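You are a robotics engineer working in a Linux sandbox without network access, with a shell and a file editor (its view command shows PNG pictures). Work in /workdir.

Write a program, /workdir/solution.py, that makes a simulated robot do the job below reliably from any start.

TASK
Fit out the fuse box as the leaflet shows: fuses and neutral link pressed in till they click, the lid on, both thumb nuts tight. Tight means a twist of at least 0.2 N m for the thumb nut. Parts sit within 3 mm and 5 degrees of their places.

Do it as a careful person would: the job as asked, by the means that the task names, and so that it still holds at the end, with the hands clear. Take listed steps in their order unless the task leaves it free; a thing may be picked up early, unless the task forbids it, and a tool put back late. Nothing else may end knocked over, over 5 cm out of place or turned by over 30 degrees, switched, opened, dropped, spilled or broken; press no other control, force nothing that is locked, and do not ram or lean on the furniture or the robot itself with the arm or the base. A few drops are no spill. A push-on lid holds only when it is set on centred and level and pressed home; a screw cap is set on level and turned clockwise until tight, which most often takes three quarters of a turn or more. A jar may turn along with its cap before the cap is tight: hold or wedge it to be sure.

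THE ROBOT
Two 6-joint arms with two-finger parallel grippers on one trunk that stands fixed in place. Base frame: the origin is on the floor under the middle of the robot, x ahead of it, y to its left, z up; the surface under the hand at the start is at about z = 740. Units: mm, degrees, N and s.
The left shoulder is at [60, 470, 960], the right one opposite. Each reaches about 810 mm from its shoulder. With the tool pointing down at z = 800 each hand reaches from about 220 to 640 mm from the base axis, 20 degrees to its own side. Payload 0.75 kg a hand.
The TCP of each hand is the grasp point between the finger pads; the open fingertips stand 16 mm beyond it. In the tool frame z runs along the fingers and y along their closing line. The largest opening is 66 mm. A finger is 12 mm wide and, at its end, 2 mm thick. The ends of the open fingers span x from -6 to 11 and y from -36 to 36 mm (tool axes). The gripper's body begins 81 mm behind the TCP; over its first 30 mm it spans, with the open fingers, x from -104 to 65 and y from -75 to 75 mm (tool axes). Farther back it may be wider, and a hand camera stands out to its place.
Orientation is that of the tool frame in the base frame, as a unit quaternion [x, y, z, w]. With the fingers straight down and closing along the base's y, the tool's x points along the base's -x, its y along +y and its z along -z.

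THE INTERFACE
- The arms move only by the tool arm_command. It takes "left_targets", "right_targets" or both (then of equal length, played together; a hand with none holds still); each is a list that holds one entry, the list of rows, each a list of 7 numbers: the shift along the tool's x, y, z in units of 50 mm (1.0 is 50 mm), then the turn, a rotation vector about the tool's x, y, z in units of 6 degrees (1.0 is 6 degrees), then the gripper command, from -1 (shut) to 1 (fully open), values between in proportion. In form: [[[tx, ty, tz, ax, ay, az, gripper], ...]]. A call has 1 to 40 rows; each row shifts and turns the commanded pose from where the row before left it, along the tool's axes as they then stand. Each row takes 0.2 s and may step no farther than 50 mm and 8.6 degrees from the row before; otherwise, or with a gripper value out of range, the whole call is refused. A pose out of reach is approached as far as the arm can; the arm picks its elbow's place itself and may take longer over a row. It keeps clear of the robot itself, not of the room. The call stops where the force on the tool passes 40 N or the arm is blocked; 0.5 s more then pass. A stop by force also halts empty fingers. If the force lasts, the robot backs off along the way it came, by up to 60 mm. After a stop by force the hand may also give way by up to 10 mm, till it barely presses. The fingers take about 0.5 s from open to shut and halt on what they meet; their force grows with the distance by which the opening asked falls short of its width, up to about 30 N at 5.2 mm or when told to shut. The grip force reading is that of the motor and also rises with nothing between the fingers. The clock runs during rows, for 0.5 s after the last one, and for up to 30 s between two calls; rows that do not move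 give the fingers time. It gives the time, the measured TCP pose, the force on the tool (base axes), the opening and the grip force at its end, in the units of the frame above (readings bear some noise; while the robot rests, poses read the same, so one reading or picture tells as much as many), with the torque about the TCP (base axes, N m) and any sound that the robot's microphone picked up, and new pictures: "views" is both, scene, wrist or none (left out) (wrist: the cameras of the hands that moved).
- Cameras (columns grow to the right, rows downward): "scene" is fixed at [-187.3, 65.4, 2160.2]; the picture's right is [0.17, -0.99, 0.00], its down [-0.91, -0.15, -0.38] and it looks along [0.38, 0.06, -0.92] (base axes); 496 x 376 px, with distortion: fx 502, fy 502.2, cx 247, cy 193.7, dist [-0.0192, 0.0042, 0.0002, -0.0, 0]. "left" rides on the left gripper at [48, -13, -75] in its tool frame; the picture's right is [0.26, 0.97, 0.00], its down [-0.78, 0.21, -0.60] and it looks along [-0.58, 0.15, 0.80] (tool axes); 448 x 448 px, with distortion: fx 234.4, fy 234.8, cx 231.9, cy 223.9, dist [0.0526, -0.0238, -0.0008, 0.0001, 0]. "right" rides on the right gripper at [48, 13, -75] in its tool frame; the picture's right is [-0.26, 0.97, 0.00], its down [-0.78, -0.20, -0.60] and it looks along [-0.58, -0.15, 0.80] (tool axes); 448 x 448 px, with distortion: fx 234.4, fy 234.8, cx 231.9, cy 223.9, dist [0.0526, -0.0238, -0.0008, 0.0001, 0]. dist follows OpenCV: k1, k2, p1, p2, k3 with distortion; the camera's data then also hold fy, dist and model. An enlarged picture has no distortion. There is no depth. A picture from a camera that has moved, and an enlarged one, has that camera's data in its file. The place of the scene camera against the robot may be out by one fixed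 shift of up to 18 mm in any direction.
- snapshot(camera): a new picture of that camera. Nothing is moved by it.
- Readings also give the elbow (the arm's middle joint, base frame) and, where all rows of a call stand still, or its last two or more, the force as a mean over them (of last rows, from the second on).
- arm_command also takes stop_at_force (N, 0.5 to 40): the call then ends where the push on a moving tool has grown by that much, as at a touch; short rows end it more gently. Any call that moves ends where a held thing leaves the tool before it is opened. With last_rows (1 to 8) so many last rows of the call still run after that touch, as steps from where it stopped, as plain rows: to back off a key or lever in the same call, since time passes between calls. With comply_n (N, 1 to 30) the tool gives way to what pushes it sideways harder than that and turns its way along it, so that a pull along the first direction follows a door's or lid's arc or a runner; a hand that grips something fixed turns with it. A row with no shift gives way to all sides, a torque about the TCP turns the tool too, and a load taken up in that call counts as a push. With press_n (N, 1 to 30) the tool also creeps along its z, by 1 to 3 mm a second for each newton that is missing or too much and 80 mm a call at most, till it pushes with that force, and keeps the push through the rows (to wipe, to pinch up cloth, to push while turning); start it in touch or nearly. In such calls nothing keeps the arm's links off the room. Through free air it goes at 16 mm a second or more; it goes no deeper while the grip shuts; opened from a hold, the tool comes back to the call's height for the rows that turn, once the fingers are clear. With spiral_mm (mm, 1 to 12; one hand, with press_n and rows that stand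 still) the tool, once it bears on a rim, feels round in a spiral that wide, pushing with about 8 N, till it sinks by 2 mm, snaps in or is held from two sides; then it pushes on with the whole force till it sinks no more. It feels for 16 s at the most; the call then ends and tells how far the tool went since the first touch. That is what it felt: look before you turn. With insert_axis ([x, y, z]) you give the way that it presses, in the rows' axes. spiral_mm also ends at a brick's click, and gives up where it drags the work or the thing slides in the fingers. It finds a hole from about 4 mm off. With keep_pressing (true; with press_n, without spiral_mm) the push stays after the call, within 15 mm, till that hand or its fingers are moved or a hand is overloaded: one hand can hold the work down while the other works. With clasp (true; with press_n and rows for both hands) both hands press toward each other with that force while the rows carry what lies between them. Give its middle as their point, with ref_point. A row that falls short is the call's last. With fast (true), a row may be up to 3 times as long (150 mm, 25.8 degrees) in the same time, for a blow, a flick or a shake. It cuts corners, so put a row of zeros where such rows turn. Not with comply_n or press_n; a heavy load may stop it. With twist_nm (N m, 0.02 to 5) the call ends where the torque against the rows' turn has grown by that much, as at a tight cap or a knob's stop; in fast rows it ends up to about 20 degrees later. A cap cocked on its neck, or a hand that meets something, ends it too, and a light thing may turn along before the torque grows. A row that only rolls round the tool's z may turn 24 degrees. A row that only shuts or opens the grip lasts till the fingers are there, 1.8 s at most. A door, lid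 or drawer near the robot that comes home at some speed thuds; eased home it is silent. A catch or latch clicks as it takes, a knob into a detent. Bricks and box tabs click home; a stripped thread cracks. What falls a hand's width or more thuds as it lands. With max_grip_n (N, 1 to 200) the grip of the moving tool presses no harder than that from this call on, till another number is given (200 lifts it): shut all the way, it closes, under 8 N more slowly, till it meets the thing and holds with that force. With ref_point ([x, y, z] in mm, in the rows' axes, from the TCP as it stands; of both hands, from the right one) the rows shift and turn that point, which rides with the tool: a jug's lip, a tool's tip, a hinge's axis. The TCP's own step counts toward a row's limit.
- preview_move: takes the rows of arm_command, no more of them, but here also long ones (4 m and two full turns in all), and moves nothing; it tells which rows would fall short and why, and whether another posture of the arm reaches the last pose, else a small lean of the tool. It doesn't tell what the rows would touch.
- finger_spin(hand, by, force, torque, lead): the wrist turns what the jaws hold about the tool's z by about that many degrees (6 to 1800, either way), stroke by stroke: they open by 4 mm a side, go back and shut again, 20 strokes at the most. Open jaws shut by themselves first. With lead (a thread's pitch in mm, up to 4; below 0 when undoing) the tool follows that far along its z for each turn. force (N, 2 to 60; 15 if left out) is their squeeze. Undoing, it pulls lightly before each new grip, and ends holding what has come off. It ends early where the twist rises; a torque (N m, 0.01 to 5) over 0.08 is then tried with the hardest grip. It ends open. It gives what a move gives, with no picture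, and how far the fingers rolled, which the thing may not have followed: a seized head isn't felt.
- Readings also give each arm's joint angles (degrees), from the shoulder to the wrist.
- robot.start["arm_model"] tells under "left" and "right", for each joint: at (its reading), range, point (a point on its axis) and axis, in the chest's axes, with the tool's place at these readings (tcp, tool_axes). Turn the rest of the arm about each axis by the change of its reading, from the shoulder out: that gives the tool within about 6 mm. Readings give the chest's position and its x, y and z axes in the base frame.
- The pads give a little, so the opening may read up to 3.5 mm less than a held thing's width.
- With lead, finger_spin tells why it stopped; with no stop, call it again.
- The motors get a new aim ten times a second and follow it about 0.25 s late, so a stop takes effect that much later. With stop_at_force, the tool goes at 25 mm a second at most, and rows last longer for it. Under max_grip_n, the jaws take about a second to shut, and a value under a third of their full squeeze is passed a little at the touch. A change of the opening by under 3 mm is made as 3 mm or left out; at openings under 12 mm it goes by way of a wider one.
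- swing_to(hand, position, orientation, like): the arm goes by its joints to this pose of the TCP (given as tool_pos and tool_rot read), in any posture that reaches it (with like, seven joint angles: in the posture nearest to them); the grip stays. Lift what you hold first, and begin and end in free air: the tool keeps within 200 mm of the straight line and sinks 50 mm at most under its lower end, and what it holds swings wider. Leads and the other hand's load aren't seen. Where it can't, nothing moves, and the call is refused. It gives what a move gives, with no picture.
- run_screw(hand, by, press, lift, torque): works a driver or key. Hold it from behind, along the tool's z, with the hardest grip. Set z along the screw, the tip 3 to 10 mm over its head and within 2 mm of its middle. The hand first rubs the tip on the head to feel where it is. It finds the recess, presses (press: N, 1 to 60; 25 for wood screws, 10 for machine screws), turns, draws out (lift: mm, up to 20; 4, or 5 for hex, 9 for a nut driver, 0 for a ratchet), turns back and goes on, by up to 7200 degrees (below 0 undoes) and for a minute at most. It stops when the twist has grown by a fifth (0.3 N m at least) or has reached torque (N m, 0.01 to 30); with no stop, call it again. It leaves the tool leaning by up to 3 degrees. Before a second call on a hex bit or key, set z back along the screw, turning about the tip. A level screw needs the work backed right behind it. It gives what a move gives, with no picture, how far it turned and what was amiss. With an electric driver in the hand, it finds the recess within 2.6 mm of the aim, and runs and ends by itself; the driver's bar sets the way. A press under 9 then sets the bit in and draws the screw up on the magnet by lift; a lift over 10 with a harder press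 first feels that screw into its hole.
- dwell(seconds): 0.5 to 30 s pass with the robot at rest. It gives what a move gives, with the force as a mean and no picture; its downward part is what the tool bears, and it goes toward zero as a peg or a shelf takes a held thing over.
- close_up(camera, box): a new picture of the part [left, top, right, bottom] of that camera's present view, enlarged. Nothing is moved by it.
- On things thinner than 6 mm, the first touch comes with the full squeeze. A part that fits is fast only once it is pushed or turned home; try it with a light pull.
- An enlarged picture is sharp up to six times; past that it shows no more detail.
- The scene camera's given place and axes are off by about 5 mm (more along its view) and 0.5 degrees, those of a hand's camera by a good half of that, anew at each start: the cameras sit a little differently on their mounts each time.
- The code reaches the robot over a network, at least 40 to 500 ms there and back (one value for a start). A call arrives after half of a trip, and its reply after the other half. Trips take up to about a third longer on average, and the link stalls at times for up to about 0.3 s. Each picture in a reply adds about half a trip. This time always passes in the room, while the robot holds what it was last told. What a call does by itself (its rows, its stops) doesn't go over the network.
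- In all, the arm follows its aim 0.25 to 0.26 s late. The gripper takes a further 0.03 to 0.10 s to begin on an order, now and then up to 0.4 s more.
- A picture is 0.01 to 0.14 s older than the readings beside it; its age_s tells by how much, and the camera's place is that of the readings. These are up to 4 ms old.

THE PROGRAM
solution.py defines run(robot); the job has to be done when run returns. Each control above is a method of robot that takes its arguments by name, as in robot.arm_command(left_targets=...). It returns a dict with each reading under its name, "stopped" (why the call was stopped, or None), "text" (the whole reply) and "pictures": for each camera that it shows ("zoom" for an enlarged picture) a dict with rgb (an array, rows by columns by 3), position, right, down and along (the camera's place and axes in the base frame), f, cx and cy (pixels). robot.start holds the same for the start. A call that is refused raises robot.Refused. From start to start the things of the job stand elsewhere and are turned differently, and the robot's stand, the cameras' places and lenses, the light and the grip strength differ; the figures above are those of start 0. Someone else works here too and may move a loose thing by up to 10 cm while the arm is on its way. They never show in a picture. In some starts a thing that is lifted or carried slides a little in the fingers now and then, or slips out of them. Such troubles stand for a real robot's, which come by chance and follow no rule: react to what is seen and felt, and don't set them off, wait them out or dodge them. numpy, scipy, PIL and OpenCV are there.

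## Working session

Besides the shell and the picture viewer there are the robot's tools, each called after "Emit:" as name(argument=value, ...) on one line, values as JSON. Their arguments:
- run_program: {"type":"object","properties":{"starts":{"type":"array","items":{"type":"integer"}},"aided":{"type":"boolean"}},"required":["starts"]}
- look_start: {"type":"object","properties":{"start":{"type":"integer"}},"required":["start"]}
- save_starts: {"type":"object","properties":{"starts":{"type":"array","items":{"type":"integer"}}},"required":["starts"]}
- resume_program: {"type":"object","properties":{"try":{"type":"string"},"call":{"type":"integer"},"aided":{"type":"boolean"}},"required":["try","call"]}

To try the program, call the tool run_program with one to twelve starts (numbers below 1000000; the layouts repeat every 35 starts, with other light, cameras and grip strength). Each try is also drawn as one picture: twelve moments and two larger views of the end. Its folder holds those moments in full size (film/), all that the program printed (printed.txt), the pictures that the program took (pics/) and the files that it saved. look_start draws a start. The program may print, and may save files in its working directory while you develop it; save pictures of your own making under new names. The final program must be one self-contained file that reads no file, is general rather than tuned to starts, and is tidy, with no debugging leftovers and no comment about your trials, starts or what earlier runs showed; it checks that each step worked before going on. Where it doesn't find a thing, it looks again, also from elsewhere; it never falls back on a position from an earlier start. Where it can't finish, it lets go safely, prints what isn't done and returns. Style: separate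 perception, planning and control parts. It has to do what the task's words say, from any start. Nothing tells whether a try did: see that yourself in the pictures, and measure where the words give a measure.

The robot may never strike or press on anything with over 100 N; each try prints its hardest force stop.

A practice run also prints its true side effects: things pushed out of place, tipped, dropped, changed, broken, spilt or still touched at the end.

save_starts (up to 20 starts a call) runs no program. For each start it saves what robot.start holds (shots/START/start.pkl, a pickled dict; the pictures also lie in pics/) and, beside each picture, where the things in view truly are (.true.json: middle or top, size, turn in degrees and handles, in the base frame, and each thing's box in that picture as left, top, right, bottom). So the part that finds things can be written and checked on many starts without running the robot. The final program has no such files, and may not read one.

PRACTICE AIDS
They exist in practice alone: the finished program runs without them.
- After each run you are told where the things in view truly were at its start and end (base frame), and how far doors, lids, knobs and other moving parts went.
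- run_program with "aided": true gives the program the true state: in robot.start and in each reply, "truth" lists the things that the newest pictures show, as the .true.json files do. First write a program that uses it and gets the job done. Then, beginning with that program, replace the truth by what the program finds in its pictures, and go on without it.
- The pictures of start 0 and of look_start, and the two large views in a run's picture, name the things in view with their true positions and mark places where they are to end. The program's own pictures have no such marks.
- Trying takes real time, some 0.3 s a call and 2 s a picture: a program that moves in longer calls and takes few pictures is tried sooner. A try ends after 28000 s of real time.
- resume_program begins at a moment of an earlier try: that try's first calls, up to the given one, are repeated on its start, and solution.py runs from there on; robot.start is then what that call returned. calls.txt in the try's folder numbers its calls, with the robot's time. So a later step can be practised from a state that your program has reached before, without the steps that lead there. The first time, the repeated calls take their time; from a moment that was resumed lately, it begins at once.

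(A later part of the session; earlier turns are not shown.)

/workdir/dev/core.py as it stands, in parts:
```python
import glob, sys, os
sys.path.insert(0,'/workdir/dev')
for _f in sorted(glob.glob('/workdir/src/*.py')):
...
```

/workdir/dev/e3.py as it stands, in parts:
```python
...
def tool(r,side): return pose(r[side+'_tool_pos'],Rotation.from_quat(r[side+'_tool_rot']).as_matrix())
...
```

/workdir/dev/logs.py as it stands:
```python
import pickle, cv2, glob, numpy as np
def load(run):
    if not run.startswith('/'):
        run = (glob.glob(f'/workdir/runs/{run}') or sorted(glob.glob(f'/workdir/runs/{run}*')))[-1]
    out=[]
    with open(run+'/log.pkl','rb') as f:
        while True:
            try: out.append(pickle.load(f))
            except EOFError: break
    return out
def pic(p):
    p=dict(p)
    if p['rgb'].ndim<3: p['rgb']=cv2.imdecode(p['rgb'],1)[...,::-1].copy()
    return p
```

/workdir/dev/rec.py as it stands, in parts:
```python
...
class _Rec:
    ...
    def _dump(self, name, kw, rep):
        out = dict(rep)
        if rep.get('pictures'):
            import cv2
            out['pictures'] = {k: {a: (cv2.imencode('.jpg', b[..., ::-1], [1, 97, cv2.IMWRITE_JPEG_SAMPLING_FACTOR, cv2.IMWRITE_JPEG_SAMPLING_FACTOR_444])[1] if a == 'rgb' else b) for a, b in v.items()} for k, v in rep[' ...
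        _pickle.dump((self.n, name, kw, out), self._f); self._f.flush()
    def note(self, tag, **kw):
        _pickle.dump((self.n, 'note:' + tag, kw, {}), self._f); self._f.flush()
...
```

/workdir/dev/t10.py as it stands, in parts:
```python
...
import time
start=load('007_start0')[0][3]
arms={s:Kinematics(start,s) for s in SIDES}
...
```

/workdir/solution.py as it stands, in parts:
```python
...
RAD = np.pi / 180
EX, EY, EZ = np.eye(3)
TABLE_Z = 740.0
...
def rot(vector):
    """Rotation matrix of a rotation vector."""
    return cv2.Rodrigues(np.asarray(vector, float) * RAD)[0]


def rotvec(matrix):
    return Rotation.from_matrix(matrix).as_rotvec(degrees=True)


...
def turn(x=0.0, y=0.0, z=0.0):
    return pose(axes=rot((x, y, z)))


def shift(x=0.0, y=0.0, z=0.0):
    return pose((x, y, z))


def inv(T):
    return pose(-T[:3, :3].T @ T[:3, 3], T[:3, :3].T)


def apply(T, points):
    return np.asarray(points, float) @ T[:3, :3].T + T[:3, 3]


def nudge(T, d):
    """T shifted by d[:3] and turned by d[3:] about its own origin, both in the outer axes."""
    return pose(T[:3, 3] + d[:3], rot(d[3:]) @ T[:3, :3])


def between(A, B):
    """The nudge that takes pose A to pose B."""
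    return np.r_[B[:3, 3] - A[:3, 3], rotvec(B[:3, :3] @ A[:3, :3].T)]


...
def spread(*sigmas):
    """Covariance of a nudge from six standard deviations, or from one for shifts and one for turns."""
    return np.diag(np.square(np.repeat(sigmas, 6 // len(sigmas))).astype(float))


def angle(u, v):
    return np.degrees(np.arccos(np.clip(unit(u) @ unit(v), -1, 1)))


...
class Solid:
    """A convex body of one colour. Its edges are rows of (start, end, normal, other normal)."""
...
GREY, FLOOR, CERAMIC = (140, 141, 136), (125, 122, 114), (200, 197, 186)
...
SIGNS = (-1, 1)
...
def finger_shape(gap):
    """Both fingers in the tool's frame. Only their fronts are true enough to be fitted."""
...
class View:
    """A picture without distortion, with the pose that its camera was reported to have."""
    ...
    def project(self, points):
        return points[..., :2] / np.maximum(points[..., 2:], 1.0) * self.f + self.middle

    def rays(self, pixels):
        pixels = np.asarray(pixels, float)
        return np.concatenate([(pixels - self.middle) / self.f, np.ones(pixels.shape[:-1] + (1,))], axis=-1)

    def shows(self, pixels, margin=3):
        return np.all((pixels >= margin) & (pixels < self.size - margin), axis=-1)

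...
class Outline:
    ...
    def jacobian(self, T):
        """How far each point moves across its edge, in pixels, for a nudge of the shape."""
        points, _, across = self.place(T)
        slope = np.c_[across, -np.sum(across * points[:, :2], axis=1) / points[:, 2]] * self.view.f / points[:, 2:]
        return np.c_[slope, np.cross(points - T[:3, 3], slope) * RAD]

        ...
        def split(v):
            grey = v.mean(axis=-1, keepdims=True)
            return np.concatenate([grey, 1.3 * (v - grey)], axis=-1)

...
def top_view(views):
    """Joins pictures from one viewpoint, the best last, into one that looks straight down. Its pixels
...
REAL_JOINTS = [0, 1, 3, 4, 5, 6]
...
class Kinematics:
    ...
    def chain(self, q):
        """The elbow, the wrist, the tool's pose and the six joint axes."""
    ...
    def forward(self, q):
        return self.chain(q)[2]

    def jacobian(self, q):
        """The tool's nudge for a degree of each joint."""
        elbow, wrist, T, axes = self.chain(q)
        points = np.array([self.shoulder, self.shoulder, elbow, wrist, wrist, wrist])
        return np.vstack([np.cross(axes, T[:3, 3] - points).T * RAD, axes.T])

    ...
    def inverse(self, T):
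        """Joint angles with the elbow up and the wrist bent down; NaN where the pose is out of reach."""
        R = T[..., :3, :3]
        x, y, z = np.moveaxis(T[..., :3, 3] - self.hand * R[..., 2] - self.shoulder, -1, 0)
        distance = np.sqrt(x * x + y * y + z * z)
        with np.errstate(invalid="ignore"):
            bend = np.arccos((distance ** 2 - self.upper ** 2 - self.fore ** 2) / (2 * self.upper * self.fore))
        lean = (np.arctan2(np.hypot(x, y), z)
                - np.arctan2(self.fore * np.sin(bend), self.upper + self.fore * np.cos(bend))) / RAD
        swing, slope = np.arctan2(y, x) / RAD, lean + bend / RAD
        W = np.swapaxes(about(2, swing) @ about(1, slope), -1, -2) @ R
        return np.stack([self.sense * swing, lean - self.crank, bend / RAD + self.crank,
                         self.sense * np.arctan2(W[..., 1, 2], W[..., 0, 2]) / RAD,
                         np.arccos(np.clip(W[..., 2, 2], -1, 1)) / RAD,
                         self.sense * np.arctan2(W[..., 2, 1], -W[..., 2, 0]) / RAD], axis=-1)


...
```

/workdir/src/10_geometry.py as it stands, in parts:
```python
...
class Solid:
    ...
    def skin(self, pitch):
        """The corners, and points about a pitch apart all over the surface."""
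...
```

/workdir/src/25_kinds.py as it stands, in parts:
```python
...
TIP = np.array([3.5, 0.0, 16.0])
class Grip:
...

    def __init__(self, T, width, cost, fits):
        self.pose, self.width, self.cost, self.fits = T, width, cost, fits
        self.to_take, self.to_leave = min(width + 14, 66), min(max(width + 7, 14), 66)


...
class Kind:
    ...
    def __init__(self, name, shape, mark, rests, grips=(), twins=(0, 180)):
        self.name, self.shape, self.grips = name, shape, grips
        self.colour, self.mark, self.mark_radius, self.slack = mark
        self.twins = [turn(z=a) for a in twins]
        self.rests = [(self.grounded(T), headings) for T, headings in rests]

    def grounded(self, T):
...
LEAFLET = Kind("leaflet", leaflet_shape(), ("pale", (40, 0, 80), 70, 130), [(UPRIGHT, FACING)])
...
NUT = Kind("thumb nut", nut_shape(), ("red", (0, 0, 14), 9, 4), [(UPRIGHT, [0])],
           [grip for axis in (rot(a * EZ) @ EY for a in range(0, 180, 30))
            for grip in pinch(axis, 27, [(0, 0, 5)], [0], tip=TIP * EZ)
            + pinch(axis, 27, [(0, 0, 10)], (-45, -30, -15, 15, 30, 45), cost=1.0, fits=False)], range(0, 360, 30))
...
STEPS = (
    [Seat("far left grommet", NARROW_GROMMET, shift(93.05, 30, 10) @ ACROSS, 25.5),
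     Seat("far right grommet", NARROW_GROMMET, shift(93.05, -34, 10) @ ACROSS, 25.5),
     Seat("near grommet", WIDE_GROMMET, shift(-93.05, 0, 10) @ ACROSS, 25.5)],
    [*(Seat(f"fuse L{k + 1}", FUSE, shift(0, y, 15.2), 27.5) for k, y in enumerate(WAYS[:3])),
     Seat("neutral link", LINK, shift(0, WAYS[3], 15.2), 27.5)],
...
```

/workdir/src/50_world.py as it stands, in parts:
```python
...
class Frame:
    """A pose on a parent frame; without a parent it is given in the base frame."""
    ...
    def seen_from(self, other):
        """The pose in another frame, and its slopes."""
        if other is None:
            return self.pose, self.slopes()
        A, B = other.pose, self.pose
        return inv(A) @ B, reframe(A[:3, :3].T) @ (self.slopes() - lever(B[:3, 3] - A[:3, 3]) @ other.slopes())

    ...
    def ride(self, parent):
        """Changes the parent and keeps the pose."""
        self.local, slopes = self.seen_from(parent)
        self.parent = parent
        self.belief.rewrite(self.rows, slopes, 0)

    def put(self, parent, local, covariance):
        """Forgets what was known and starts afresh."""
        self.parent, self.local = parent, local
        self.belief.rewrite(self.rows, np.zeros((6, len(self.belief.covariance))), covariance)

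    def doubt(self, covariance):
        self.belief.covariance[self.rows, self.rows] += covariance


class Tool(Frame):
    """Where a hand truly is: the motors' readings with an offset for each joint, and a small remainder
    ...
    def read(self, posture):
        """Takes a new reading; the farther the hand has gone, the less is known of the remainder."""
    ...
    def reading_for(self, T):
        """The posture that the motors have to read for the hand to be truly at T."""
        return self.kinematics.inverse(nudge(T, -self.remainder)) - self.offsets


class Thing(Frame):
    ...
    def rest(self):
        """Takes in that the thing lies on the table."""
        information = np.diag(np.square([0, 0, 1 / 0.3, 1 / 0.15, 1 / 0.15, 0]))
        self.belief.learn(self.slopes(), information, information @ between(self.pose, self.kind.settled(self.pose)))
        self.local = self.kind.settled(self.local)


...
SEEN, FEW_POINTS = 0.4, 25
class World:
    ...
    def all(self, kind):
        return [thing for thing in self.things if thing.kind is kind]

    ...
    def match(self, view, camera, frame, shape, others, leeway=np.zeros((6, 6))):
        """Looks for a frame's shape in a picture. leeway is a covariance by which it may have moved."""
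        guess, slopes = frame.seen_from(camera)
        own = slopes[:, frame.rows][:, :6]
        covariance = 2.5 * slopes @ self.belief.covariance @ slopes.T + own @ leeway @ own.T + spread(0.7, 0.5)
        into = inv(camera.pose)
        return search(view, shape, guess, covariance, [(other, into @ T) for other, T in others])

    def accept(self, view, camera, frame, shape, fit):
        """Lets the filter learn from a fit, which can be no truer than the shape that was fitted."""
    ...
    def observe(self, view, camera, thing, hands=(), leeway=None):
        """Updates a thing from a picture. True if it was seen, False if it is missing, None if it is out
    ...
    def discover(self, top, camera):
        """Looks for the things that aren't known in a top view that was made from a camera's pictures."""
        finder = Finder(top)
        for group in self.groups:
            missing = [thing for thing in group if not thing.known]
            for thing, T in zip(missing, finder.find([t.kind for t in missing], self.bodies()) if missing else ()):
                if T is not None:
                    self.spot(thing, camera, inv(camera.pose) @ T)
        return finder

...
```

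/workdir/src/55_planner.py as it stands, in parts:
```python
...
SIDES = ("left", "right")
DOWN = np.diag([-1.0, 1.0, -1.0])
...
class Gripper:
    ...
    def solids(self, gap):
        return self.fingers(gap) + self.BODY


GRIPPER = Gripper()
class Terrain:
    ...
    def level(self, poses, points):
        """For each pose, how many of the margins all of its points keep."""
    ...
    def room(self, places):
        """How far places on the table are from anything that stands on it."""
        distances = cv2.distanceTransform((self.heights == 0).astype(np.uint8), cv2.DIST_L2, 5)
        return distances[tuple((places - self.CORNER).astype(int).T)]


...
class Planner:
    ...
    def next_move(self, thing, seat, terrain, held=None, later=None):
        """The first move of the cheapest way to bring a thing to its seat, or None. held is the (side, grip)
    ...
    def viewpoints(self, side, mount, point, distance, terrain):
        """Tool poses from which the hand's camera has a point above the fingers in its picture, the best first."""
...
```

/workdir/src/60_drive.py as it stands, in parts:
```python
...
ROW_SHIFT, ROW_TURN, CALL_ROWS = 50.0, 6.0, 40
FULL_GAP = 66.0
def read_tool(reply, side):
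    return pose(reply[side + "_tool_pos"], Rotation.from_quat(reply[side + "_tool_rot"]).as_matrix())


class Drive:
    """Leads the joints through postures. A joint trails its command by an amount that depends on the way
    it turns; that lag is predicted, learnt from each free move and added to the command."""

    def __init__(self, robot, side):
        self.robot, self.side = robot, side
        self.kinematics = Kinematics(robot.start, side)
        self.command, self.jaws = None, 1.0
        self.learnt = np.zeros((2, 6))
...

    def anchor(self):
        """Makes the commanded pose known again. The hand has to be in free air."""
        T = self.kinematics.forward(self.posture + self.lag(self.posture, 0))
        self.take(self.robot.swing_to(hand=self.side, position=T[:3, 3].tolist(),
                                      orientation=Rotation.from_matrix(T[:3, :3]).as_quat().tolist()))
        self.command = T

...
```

```bash
cd /workdir
python3 - <<'E'
s=open('/workdir/src/60_drive.py').read()
a=s.index('class Drive')
s=s[:a]+'''class Trouble(Exception):
    """A step didn't go as planned."""


class Drive:
    """Leads the joints through postures. A joint trails its command by an amount that depends on the way
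    it turns; that lag is predicted, learnt from each free move and added to the command. The joints are
    springs, so a push is made by commanding them beyond where they are held."""

    DEGREES_PER_NM = np.array([0.67, 0.216, 0.25, 0.9, 0.6, 2.0])

    def __init__(self, robot, side):
        self.robot, self.side = robot, side
        self.kinematics = Kinematics(robot.start, side)
        self.command, self.jaws, self.push = None, 1.0, np.zeros(3)
        self.learnt = np.zeros((2, 6))
        self.clicks = 0
        self.take(robot.start)

    def take(self, reply):
        self.reply = reply
        self.tool = read_tool(reply, self.side)
        self.posture = self.kinematics.inverse(self.tool)
        if not np.isfinite(self.posture).all():
            self.posture = np.array(reply[self.side + "_joint angles"])[REAL_JOINTS]
        self.gap = reply[self.side + "_finger_gap"]
        self.clicks += "click" in reply["text"]
        return reply

    def lag(self, q, way, push=np.zeros(3)):
        """Command less posture for joints that turn backward (-1), turn forward (1) or rest (0)."""
        weight = self.kinematics.weight(q)
        middle = np.array([0, -0.2, 0, 0, 0, 0]) - weight * (0, 0.11, 0.125, 0.6, 0, 0)
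        half = np.array([0.17, 0.16, 0, 0.18, 0.22, 0.2]) + np.abs(weight) * (0, 0.09, 0.13, 0, 0, 0)
        give = self.DEGREES_PER_NM * (push @ self.kinematics.jacobian(q)[:3]) / RAD / 1000
        return middle + give + self.learnt.mean(axis=0) + way * (half + (self.learnt[1] - self.learnt[0]) / 2)

    def anchor(self, robot_refused):
        """Makes the commanded pose known again, by asking for the pose that the hand has."""
        T = self.kinematics.forward(self.posture + self.lag(self.posture, 0))
        try:
            self.take(self.robot.swing_to(hand=self.side, position=T[:3, 3].tolist(),
                                          orientation=Rotation.from_matrix(T[:3, :3]).as_quat().tolist(),
                                          like=list(self.reply[self.side + "_joint angles"])))
        except self.robot.Refused:
            T = self.tool
        self.command, self.push = T, np.zeros(3)

    def send(self, commands, **options):
        """Plays commanded poses, a row each, or more where they are far apart."""
        rows, last = [], self.command
        for T in commands:
            start, step = last, between(last, T)
            count = int(max(np.linalg.norm(step[:3]) / 48, np.linalg.norm(step[3:]) / 8.3)) + 1
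            for k in range(count):
                before, last = last, nudge(start, step * (k + 1) / count)
                row = inv(before) @ last
                rows.append([*(row[:3, 3] / ROW_SHIFT).tolist(), *(rotvec(row[:3, :3]) / ROW_TURN).tolist(), self.jaws])
        self.command = None
        for first in range(0, len(rows), CALL_ROWS):
            reply = self.take(self.robot.arm_command(**{self.side + "_targets": [rows[first:first + CALL_ROWS]]}, **options))
            if reply["stopped"]:
                raise Trouble(reply["stopped"])
        self.command = last

    def follow(self, path, push=None):
        """Goes through the postures of a path and comes to rest at the last: in free air, or with a push."""
        if self.command is None:
            self.anchor(None)
        path, free = np.asarray(path), push is None and not self.push.any()
        pushes = np.linspace(self.push, np.zeros(3) if push is None else push, len(path) + 1)[1:]
        steps = np.diff(np.vstack([self.posture, path]), axis=0)
        moved = np.abs(steps).sum(axis=0) > 0.02
        ways = np.sign(steps) * moved
        aims = [q + self.lag(q, way, force) for q, way, force in zip(path, ways, pushes)]
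        aims += [aims[-1], path[-1] + self.lag(path[-1], 0, pushes[-1])]
        self.push = pushes[-1]
        self.send(self.kinematics.forward(np.clip(aims, *(self.kinematics.range + (1, -1)).T)))
        missed = path[-1] - self.posture
        if free and np.abs(missed).max() < 1.5:
            for edge, way in enumerate(SIGNS):
                self.learnt[edge] += np.clip(missed, -0.4, 0.4) * np.where(ways[-1] == way, 0.55, 0.25) * moved

    def set_jaws(self, gap):
        """Opens or shuts the fingers with the arm at rest."""
        if self.command is None:
            self.anchor(None)
        self.jaws = float(np.clip(2 * gap / FULL_GAP - 1, -1, 1))
        self.send([self.command] * 2)
'''
s=s.replace("def anchor(self, robot_refused)","def anchor(self)").replace("self.anchor(None)","self.anchor()")
open('/workdir/src/60_drive.py','w').write(s)
s=open('/workdir/src/25_kinds.py').read()
s=s.replace('''        self.twins = [turn(z=a) for a in twins]
''','''        self.twins = [turn(z=a) for a in twins]
        self.hull = Solid(shape.points, GREY).skin(shape.radius / 6)
''')
open('/workdir/src/25_kinds.py','w').write(s)
E
cat > src/65_hand.py <<'E'


# =====================================================================================
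# Control, second layer: a hand that goes to true poses and looks at things.
# =====================================================================================

class Hand:
    def __init__(self, robot, side, world):
        self.robot, self.side, self.world = robot, side, world
        self.drive = Drive(robot, side)
        self.tool = Tool(world.belief, self.drive.kinematics, self.drive.posture)
        self.mount = inv(self.drive.tool) @ View(robot.start["pictures"][side]).pose
        self.camera = Frame(world.belief, self.mount, spread(2.5, 0.4), self.tool)
        self.load, self.grip, self.parked = None, None, False

    @property
    def pose(self):
        return self.tool.pose

    def bulk(self):
        """Points of the gripper and its load, in the tool's frame."""
        points = GRIPPER.points(self.drive.gap)
        return points if self.load is None else np.vstack([points, apply(self.load.local, self.load.kind.hull)])

    def follow(self, path, push=None):
        if not np.isfinite(path).all():
            raise Trouble("out of reach")
        self.parked = False
        try:
            self.drive.follow(path, push)
        finally:
            self.tool.read(self.drive.posture)

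    def line(self, T, step=6.0, push=None):
        """Goes straight to a pose. With a push, which may be zero, it expects to be held back."""
        start = self.pose
        change = between(start, T)
        count = int(max(np.linalg.norm(change[:3]) / step, np.linalg.norm(change[3:]) / 4)) + 1
        if push is not None or self.drive.push.any():
            count = max(count, 3)
        path = self.tool.reading_for(np.array([nudge(start, change * (k + 1) / count) for k in range(count)]))
        if np.abs(np.diff(np.vstack([self.drive.posture, path]), axis=0)).max() > 25:
            raise Trouble("the wrist would flip")
        self.follow(path, push)

    def settle(self, T, within=0.6, tries=4):
        """Goes to a pose in free air, again and again until it is there."""
        for _ in range(tries):
            miss = between(self.pose, T)
            if np.linalg.norm(miss * (1, 1, 0.4, 0.5, 0.5, 0.5)) < within:
                break
            self.line(T)

    def lower(self, T, stride=15.0):
        """Goes down onto a pose in stages. Tells whether the way was free."""
        while True:
            left = max(self.pose[2, 3] - T[2, 3] - stride, 0.0)
            left = 0.0 if left < 4 else left
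            self.line(shift(z=left) @ T, 5.0)
            if self.pose[2, 3] - T[2, 3] - left > 4:
                return False
            if not left:
                return True

    def sink(self, T, push, most, step=5.0):
        """Goes down toward a pose, pushing harder, up to the most, while it is held up. Gives the height left."""
        while True:
            before, clicks = self.pose[2, 3] - T[2, 3], self.drive.clicks
            self.line(shift(z=max(before - step, min(before, 0.0))) @ T, 2.0, -push * EZ)
            left = self.pose[2, 3] - T[2, 3]
            if before - left < 0.8:
                if push >= most:
                    return left
                push = min(push + 4, most)

    def ease(self):
        """Takes the push off and stays."""
        self.line(self.pose)

    def open(self, gap):
        if abs(self.drive.gap - gap) > 1.5 or self.drive.jaws < -0.99:
            self.drive.set_jaws(gap)
            self.tool.read(self.drive.posture)

    def shut(self):
        self.drive.set_jaws(0)
        self.tool.read(self.drive.posture)
        return self.drive.gap

    def picture(self):
        view = View(self.robot.snapshot(camera=self.side)["pictures"][self.side])
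        posture = self.drive.kinematics.inverse(view.pose @ inv(self.mount))
        if np.abs(posture - self.drive.posture).max() < 2:
            self.drive.posture = posture
            self.tool.read(posture)
        return view

    def fingers(self):
        return finger_shape(self.drive.gap), self.pose
E
cat > src/70_job.py <<'E'


# =====================================================================================
# The job: the leaflet's steps, each done, checked and, if need be, done again.
# =====================================================================================

ON_TABLE, IN_HAND, IN_SEAT = spread(9, 9, 0.2, 0.2, 0.2, 12), spread(3, 1, 4, 3, 8, 3), spread(2, 2, 6, 3, 3, 2)


class Job:
    def __init__(self, robot):
        self.robot, self.world = robot, World()
        self.hands = {side: Hand(robot, side, self.world) for side in SIDES}
        self.planner = Planner(self.world, {side: hand.drive.kinematics for side, hand in self.hands.items()})
        self.done = []

    # ---- getting about

    def travel(self, hand, T, terrain):
        last = hand.tool.reading_for(T) + hand.tool.offsets
        if not np.isfinite(last).all():
            raise Trouble("out of reach")
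        path = self.planner.path(hand.side, hand.drive.posture + hand.tool.offsets, last, hand.bulk(), terrain)
        hand.follow(path - hand.tool.offsets)

    def clear_above(self, hand, T, terrain):
        """The pose, raised until the hand and its load have room all round."""
        poses = np.array([shift(z=rise) @ T for rise in range(0, 150, 5)])
        poses = poses[np.isfinite(hand.tool.reading_for(poses)[:, 2])]
        if not len(poses):
            raise Trouble("out of reach")
        return poses[np.argmax(np.minimum(terrain.level(poses, hand.bulk()), 4))]

    def park(self, hand):
        if not hand.parked:
            sign = 1 if hand.side == "left" else -1
            self.travel(hand, pose((220, 760 * sign, 1100), rot(60 * sign * EZ) @ DOWN), self.planner.terrain([hand.load]))
            hand.parked = True

    def other(self, hand):
        return self.hands[SIDES[hand.side == "left"]]

    # ---- looking

    def look(self, hand, *wanted):
        """Takes a picture and updates the (thing, leeway) pairs from it. Tells for each whether it was seen."""
        view, other = hand.picture(), self.other(hand)
        hands = [hand.fingers()] + ([] if other.parked else [other.fingers()])
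        return [self.world.observe(view, hand.camera, thing, hands, leeway) for thing, leeway in wanted]

    def overhead_view(self):
        """The table from above, joined from enlarged pictures of the scene camera."""
        whole = View(self.robot.snapshot(camera="scene")["pictures"]["scene"])
        points = np.array([(x, y, TABLE_Z) for x in range(200, 741, 20) for y in range(-470, 771, 20)])
        pixels = whole.project(apply(inv(whole.pose), points))
        pixels, size = pixels[whole.shows(pixels, 0)], whole.size * whole.f / 1500
        views = [whole]
        for left in np.arange(pixels[:, 0].min(), pixels[:, 0].max(), size[0] - 3):
            rows = pixels[(pixels[:, 0] >= left) & (pixels[:, 0] < left + size[0]), 1]
            for upper in np.arange(rows.min(), rows.max(), size[1] - 3):
                corner = np.minimum((left, upper), whole.size - size)
                reply = self.robot.close_up(camera="scene", box=np.r_[corner, corner + size].astype(int).tolist())
                views.append(View(reply["pictures"]["zoom"]))
        return top_view(views)

    def survey(self):
        """Checks from above that the loose things are where they were, and finds those that aren't."""
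        world = self.world
        for hand in self.hands.values():
            self.park(hand)
        top = self.overhead_view()
        if world.table is None:
            world.overhead.put(None, top.pose, spread(12, 0.5))
        top.pose = world.overhead.pose
        for thing in world.things:
            if thing.known and thing.parent is None and thing is not world.box:
                thing.known = world.observe(top, world.overhead, thing, leeway=ON_TABLE) is not False
        finder = world.discover(top, world.overhead)
        if world.table is None:
            corners = top.rays(cv2.convexHull(cv2.findNonZero(finder.table))[:, 0]) * top.f
            world.table = apply(top.pose, corners)[:, :2].astype(np.float32)

    def calibrate(self, hand, thing, looks):
        """Ties a hand, its camera and the scene camera together by looking at a thing from several sides."""
        self.park(self.other(hand))
        terrain, rolls = self.planner.terrain(), []
        for T in self.planner.viewpoints(hand.side, hand.mount, apply(thing.pose, thing.shape.centre), 270, terrain):
            roll = hand.tool.reading_for(T)[5]
            if len(rolls) < looks and all(abs(roll - other) > 70 for other in rolls):
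                rolls.append(roll)
                hand.open(FULL_GAP - 15 * len(rolls))
                self.travel(hand, T, terrain)
                view, fingers = hand.picture(), hand.fingers()
                fit = self.world.match(view, hand.camera, hand.tool, fingers[0], ())
                if fit.support > SEEN:
                    self.world.accept(view, hand.camera, hand.tool, fingers[0], fit)
                self.world.observe(view, hand.camera, thing, [hand.fingers()])
                for near in self.world.things:
                    if near.known and near is not thing and near.kind is not LEAFLET:
                        self.world.observe(view, hand.camera, near, [hand.fingers()])

    # ---- handling

    def take(self, hand, thing, grip):
        """Picks a thing up."""
        self.park(self.other(hand))
        terrain = self.planner.terrain()
        hand.open(grip.to_take)
        self.travel(hand, self.clear_above(hand, shift(z=25) @ thing.pose @ grip.pose @ shift(z=-55), terrain), terrain)
        if not self.look(hand, (thing, ON_TABLE), (self.world.box, None))[0]:
            raise Trouble(f"the {thing.kind.name} isn't where it was")
        top = apply(thing.pose, thing.shape.points)[:, 2].max()
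        rise = top + 9 - apply(thing.pose @ grip.pose, TIP)[2]
        hand.line(shift(z=rise) @ thing.pose @ grip.pose, 10.0)
        if not self.look(hand, (thing, ON_TABLE))[0]:
            raise Trouble(f"the {thing.kind.name} isn't where it was")
        hand.settle(shift(z=rise) @ thing.pose @ grip.pose, 1.5)
        if not hand.lower(thing.pose @ grip.pose):
            raise Trouble(f"something is in the way of the fingers at the {thing.kind.name}")
        hand.settle(thing.pose @ grip.pose, 1.0, 2)
        self.grasp(hand, thing, grip)
        hand.line(self.clear_above(hand, shift(z=25) @ hand.pose, self.planner.terrain([thing])), 7.0)

    def grasp(self, hand, thing, grip):
        """Shuts the fingers on a thing, which they centre and square up."""
        offset = between(inv(grip.pose), inv(hand.pose) @ thing.pose)
        if not -5 < hand.shut() - grip.width < 2.5 or hand.drive.gap < 0.3:
            raise Trouble(f"the fingers didn't close on the {thing.kind.name}")
        thing.put(hand.tool, nudge(inv(grip.pose), offset * (1, 0, 1, 0, 1, 0)), spread(1.2, 0.6, 1.2, 1.5, 2.5, 1.2))
        hand.load, hand.grip = thing, grip

    def check_load(self, hand, *more):
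        """Looks at how the thing sits in the fingers now, and at more things."""
        thing = hand.load
        thing.doubt(spread(0.3, 0.1, 0.3, 0.2, 0.6, 0.2))
        seen = self.look(hand, (thing, IN_HAND), *more)
        if hand.drive.gap < max(hand.grip.width - 6, 0.3):
            raise Trouble(f"the {thing.kind.name} has left the fingers")
        return seen

    def release(self, hand, gap, parent):
        thing = hand.load
        thing.ride(parent)
        hand.load = None
        hand.open(gap)
        return thing

    def withdraw(self, hand):
        """Lifts the empty hand straight up until it has room."""
        hand.line(self.clear_above(hand, shift(z=20) @ hand.pose, self.planner.terrain()), 8.0)

    def put_down(self, hand, target):
        """Sets the held thing down on the table."""
        thing = hand.load
        terrain = self.planner.terrain([thing])
        self.travel(hand, self.clear_above(hand, shift(z=35) @ target @ inv(thing.local), terrain), terrain)
        self.check_load(hand, (self.world.box, None))
        T = target @ inv(thing.local)
        if not hand.lower(shift(z=5) @ T, 20.0):
            raise Trouble("the place on the table isn't free")
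        hand.sink(shift(z=-4) @ T, 1, 1, 3.0)
        hand.ease()
        self.release(hand, hand.grip.to_take, None)
        thing.doubt(spread(1.5, 1.5, 3, 4, 4, 2))
        thing.rest()
        self.withdraw(hand)

    def hand_over(self, giver, move):
        """Passes the held thing to the other hand."""
        thing, taker, grip = giver.load, self.other(giver), move.onward
        self.travel(giver, move.target @ inv(thing.local), self.planner.terrain([thing]))
        self.check_load(giver)
        giver.settle(move.target @ inv(thing.local), 2.0)
        taker.open(grip.to_take + 6)
        terrain = self.planner.terrain(more=[(GRIPPER.solids(giver.drive.gap), giver.pose)])
        self.travel(taker, thing.pose @ grip.pose @ shift(z=-75), terrain)
        for back in (28, 0):
            if not self.look(taker, (thing, None))[0]:
                raise Trouble(f"the {thing.kind.name} can't be seen in the other hand")
            taker.line(thing.pose @ grip.pose @ shift(z=-back))
        taker.settle(thing.pose @ grip.pose, 0.8)
        self.grasp(taker, thing, grip)
        giver.load = None
        giver.open(20)
        giver.line(giver.pose @ shift(z=-70), 10.0)
        terrain = self.planner.terrain(more=[(GRIPPER.solids(taker.drive.gap), taker.pose)])
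        self.park(giver)

    def fit(self, hand, seat, target):
        """Brings the held thing into its seat and presses it home."""
        thing, box = hand.load, self.world.box
        local = min((seat.pose @ twin for twin in thing.kind.twins),
                    key=lambda T: np.linalg.norm(between(box.pose @ T, target)[3:]))

        def goal(rise=0.0):
            return shift(z=rise) @ box.pose @ local @ inv(thing.local)

        terrain = self.planner.terrain([thing])
        self.travel(hand, self.clear_above(hand, goal(seat.entry + 20), terrain), terrain)
        self.check_load(hand, (box, None))
        hand.settle(shift(z=hand.pose[2, 3] - goal()[2, 3]) @ goal(), 1.5)
        if not hand.lower(goal(seat.entry + 4), 25.0):
            raise Trouble(f"something is in the way over the {seat.name}'s seat")
        self.check_load(hand, (box, None))
        hand.settle(goal(seat.entry + 2), 0.45, 6)
        if thing.kind is NUT:
            return self.screw_on(hand, seat, goal)
        left = hand.sink(goal(), 1, 5)
        if left > seat.entry - 4:
            hand.ease()
            raise Trouble(f"the {thing.kind.name} didn't enter")
        hand.sink(goal(), 9, 29)
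        hand.ease()
        self.release(hand, hand.grip.to_leave, box)
        thing.doubt(spread(0.7, 1.0))
        self.withdraw(hand)
        self.look(hand, (box, None), (thing, IN_SEAT))
        thing.seat = seat
        miss = between(local, thing.local)
        print(seat.name, np.round(miss, 1))

    def screw_on(self, hand, seat, goal):
        raise Trouble("not yet")

    # ---- the steps

    def choose(self, seat):
        """The thing that is easiest to bring to a seat, and the first move."""
        options = [(self.planner.next_move(thing, seat, self.planner.terrain([thing])), thing)
                   for thing in self.world.all(seat.kind) if thing.known and thing.seat is None]
        options = [option for option in options if option[0]]
        if not options:
            raise Trouble(f"no way to bring a {seat.kind.name} to its seat")
        return min(options, key=lambda option: option[0].cost)

    def fill(self, seat):
        while True:
            move, thing = self.choose(seat)
            self.carry(seat, thing, move)
            if thing.seat:
                return

    def carry(self, seat, thing, move):
        hand = self.hands[move.side]
        self.take(hand, thing, move.grip)
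        if move.onward:
            self.hand_over(hand, move)
            hand = self.other(hand)
            move = self.planner.next_move(thing, seat, self.planner.terrain([thing]), (hand.side, move.onward))
        if move.final:
            self.fit(hand, seat, move.target)
        else:
            self.put_down(hand, move.target)

    def work(self):
        if self.world.table is None:
            self.survey()
            self.calibrate(self.hands["right"], self.world.rack, 2)
            self.calibrate(self.hands["left"], self.world.box, 3)
        for seat in itertools.chain(*STEPS):
            if seat not in self.done:
                self.fill(seat)
                self.done.append(seat)


def run(robot):
    Job(robot).work()
E
cat > dev/harness.py <<'E'

# ---------------------------------------------------------------- development harness
import time as _time, glob as _glob, traceback as _tb, json as _json, os as _os
np.set_printoptions(precision=1, suppress=True, linewidth=170)
_G = globals()
def _constants():
    c = {'class:' + k: v for k, v in _G.items() if isinstance(v, type) and v.__module__ == Job.__module__}
    for k, v in _G.items():
        if isinstance(v, Kind):
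            c['kind:' + k] = v; c['shape:' + k] = v.shape
            for i, g in enumerate(v.grips): c[f'grip:{k}:{i}'] = g
    for s in itertools.chain(*STEPS): c['seat:' + s.name] = s
    return c
def _save(job, path):
    ids = {id(v): k for k, v in _constants().items()}; ids[id(job.robot)] = 'robot'
    class P(_pickle.Pickler):
        def persistent_id(self, o): return ids.get(id(o))
    for h in job.hands.values(): h.drive.reply = {k: v for k, v in h.drive.reply.items() if k != 'pictures'}
    with open(path, 'wb') as f: P(f).dump(job)
def _load(path, robot):
    c = _constants(); c['robot'] = robot
    class U(_pickle.Unpickler):
        def persistent_load(self, k): return c[k]
    with open(path, 'rb') as f: return U(f).load()
_S = dict(robot=None, log=None, t0=0, job=None)
def _say(*a):
    print(f"{_S['robot'].n:4d} {_time.time() - _S['t0']:5.0f}s", *a, file=_S['log'], flush=True)
def _wrap(cls, name, before=None, after=None):
    if not hasattr(cls, name): return
    fn = getattr(cls, name)
    def w(*a, **k):
        if before: before(*a, **k)
        r = fn(*a, **k)
        if after: after(r, *a, **k)
        return r
    setattr(cls, name, w)
def _name(world, frame):
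    return f'{frame.kind.name}#{world.things.index(frame)}' if isinstance(frame, Thing) else 'fingers'
def _after_match(fit, world, view, camera, frame, shape, others, leeway=None, *a, **k):
    if fit.count < 8: return
    guess = frame.seen_from(camera)[0]; d = between(guess, fit.pose); R = camera.pose[:3, :3]
    _S['robot'].note('match', name=_name(world, frame), guess=guess, fit=fit.pose, support=fit.support, count=fit.count, camera=camera.pose,
                     things=[(t.kind.name, t.pose) for t in world.things if t.known], tools={s: (h.pose, h.drive.gap) for s, h in _S['job'].hands.items()})
    _say(f"      see{'+' if leeway is not None else ' '} {_name(world, frame):18s} sup {fit.support:.2f} n {fit.count:3d} d", np.r_[R @ d[:3], R @ d[3:]])
def _ck(job, *a, **k):
    r = _S['robot']
    _save(job, f"ck_{r.n}_{r.clock:.1f}.pkl")
def _lean(T): return int(round(np.sign(T[2, 0]) * angle(T[:3, 2], -EZ)))
def _after_follow(r, hand, path, push=None):
    d = hand.drive; e = between(d.kinematics.forward(path[-1]), d.tool); rep = d.reply
    snd = {k: v for k, v in rep.items() if 'sound' in k or 'hear' in k}
    _say(f"    {hand.side[0]} rows {len(path):2d} at", hand.pose[:3, 3], 'miss', e, 'F', np.array(rep[hand.side + '_force']), f'gap {d.gap:.1f}', '' if push is None else f'push {push}', snd or '')
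_wrap(World, 'match', after=_after_match)
_wrap(Hand, 'follow', after=_after_follow)
_wrap(Hand, 'shut', after=lambda r, h: _say('   shut', r))
for _n in ('choose', 'survey', 'fit', 'hand_over', 'screw_on'): _wrap(Job, _n, before=_ck if _n in ('choose',) else None)
for _n in ('survey', 'calibrate', 'put_down', 'hand_over', 'withdraw', 'park', 'recover', 'screw_on', 'press', 'inspect', 'release'):
    _wrap(Job, _n, before=(lambda n: lambda job, *a, **k: _say('  ' + n, *[x.side for x in a if isinstance(x, Hand)]))(_n))
_wrap(Job, 'take', before=lambda job, hand, thing, grip: _say('TAKE', hand.side, _name(job.world, thing), apply(thing.pose, thing.shape.centre), 'width', grip.width, 'lean', _lean(thing.pose @ grip.pose), 'q', hand.tool.reading_for(thing.pose @ grip.pose)))
_wrap(Job, 'fit', before=lambda job, hand, seat, target: _say('FIT', hand.side, seat.name, 'lean', _lean(target @ hand.grip.pose), 'q', hand.tool.reading_for(target @ hand.grip.pose), 'offsets', hand.tool.offsets))
_wrap(Trouble, '__init__', before=lambda e, *a: _say('TROUBLE', *a))
def run(robot):
    robot = _Rec(robot); _S.update(robot=robot, log=open('dev.txt', 'w'), t0=_time.time())
    try:
        if robot.start['clock'] > 1:
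            f = sorted(_glob.glob(f"/workdir/runs/*/ck_*_{robot.start['clock']:.1f}.pkl"))
            cfg = _json.load(open('/workdir/dev/cfg.json')) if _os.path.exists('/workdir/dev/cfg.json') else {}
            f = f[-1] if f else cfg['ck']
            job = _load(f, robot); robot.n = int(f.split('ck_')[1].split('_')[0]); _say('resumed', f)
        else:
            job = Job(robot)
        _S['job'] = job
        job.work()
    except Exception:
        _say(_tb.format_exc()); print(_tb.format_exc()[-600:])
    print('calls', robot.n, 'real %.0f s' % (_time.time() - _S['t0']), 'cpu %.0f s' % _time.process_time())
E
python3 - <<'E'
s=open('/workdir/dev/rec.py').read()
s=s.replace("        out = dict(rep)\n","        out = dict(rep); self.clock = rep.get('clock', getattr(self, '__dict__').get('clock', 0))\n")
open('/workdir/dev/rec.py','w').write(s)
E
cat > dev/build.sh <<'E'
#!/bin/bash
cd /workdir
if [ "$1" = dev ]; then cat src/*.py dev/rec.py dev/harness.py > solution.py; else cat src/*.py > solution.py; fi
python3 -c "exec(open('solution.py').read())" && wc -l solution.py
E
chmod +x dev/build.sh; dev/build.sh dev; python3 - <<'E'
import sys; sys.path.insert(0,'/workdir/dev')
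from logs import *
L=load('007_start0')
for i in (1,2,7,8): print(L[i][1],list(L[i][3].keys())[:4],L[i][3].get('clock'),list(L[i][3].get('pictures',{}).keys()), repr(L[i][3]['text'][:200]))
E
```

```text
1934 solution.py
swing_to ['stopped', 'text', 'clock', 'left_tool_pos'] 1.1 [] 'clock: 1.1\nleft_tool_pos: [329.6, 123.8, 992.4]\nleft_tool_rot: [0.002, 1.0, 0.007, -0.007]\nleft_force: [-3.1, 2.0, -3.1]\nleft_torque: [-0.15, -0.13, 0.03]\nleft_finger_gap: 66.0\nleft_gripper_force: 0.0'
arm_command ['stopped', 'text', 'clock', 'left_tool_pos'] 3.0 [] 'clock: 3.0\nleft_tool_pos: [328.9, 124.7, 1080.9]\nleft_tool_rot: [-0.002, 1.0, 0.002, 0.001]\nleft_force: [-1.8, 0.8, -2.8]\nleft_torque: [0.02, -0.07, 0.0]\nleft_finger_gap: 66.0\nleft_gripper_force: 0.1\n'
snapshot ['stopped', 'text', 'taken', 'truth'] None ['scene'] 'taken'
close_up ['stopped', 'text', '2.97 times; it has an f, cx and cy of its own', 'truth'] None ['zoom'] '2.97 times; it has an f, cx and cy of its own'
```

```bash
cd /workdir; ls src; python3 - <<'E'
s=open('/workdir/dev/harness.py').read()
s=s.replace("""    r = _S['robot']
    _save(""","""    r = _S['robot']
    r.dwell(seconds=0.5)
    _save(""")
open('/workdir/dev/harness.py','w').write(s)
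E
dev/build.sh dev
```

```text
10_geometry.py
20_shapes.py
25_kinds.py
30_vision.py
35_plan_view.py
40_kinematics.py
50_world.py
55_planner.py
60_drive.py
65_hand.py
70_job.py
1935 solution.py
```

Emit:
run_program(starts=[0], aided=true)

```text
start 0: the program ran to its end; ended at 110 s after 32 calls; force stops 0; side effects: none; picture: runs/009_start0/film.png
truly, at the start (base frame, mm): wide grommet middle [249.0, 221.0, 753.0], turned 95.0 degrees; narrow grommet middle [536.0, 386.0, 753.0], turned -31.0 degrees; narrow grommet middle [240.0, 114.0, 753.0], turned -75.0 degrees; partition middle [513.0, 58.0, 779.0], turned -90.0 degrees; partition middle [513.0, 13.0, 779.0], turned -90.0 degrees; partition middle [513.0, -29.0, 779.0], turned -90.0 degrees; terminal cover middle [346.0, -277.0, 752.0], turned -4.0 degrees; terminal cover middle [243.0, 390.0, 752.0], turned 118.0 degrees; box lid middle [548.0, 611.0, 778.0], turned -94.0 degrees; blade fuse middle [419.0, -23.0, 754.0], turned -17.0 degrees; blade fuse middle [343.0, 57.0, 754.0], turned -168.0 degrees; blade fuse middle [315.0, -29.0, 754.0], turned 89.0 degrees; neutral link middle [291.0, -120.0, 751.0], turned 144.0 degrees; thumb nut middle [492.0, -103.0, 750.0], turned 29.0 degrees; thumb nut middle [504.0, -196.0, 750.0], turned -104.0 degrees; leaflet middle [714.0, 134.0, 873.0], turned -91.0 degrees
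truly, at the end (base frame, mm): wide grommet middle [249.0, 221.0, 753.0], turned 95.0 degrees; narrow grommet middle [536.0, 386.0, 753.0], turned -31.0 degrees; narrow grommet middle [240.0, 114.0, 753.0], turned -75.0 degrees; partition middle [513.0, 58.0, 779.0], turned -90.0 degrees; partition middle [513.0, 13.0, 779.0], turned -90.0 degrees; partition middle [513.0, -29.0, 779.0], turned -90.0 degrees; terminal cover middle [346.0, -277.0, 752.0], turned -4.0 degrees; terminal cover middle [243.0, 390.0, 752.0], turned 118.0 degrees; box lid middle [548.0, 611.0, 778.0], turned -94.0 degrees; blade fuse middle [419.0, -23.0, 754.0], turned -17.0 degrees; blade fuse middle [343.0, 57.0, 754.0], turned -168.0 degrees; blade fuse middle [315.0, -29.0, 754.0], turned 89.0 degrees; neutral link middle [291.0, -120.0, 751.0], turned 144.0 degrees; thumb nut middle [492.0, -103.0, 750.0], turned 29.0 degrees; thumb nut middle [504.0, -196.0, 750.0], turned -104.0 degrees; leaflet middle [714.0, 134.0, 873.0], turned -91.0 degrees
^^^^^^^^^^^^^^^^^^^^^^^^^^^^^^^^
  File "solution.py", line 1593, in clear_above
    poses = poses[np.isfinite(hand.tool.reading_for(poses)[:, 2])]
                              ~~~~~~~~~~~~~~~~~~~~~^^^^^^^
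  File "solution.py", line 991, in reading_for
    return self.kinematics.inverse(nudge(T, -self.remainder)) - self.offsets
                                   ~~~~~^^^^^^^^^^^^^^^^^^^^
  File "solution.py", line 60, in nudge
    return pose(T[:3, 3] + d[:3], rot(d[3:]) @ T[:3, :3])
                ~~~~~~~~~^~~~~~~
ValueError: operands could not be broadcast together with shapes (3,4) (3,) 

calls 32 real 142 s cpu 26 s
```

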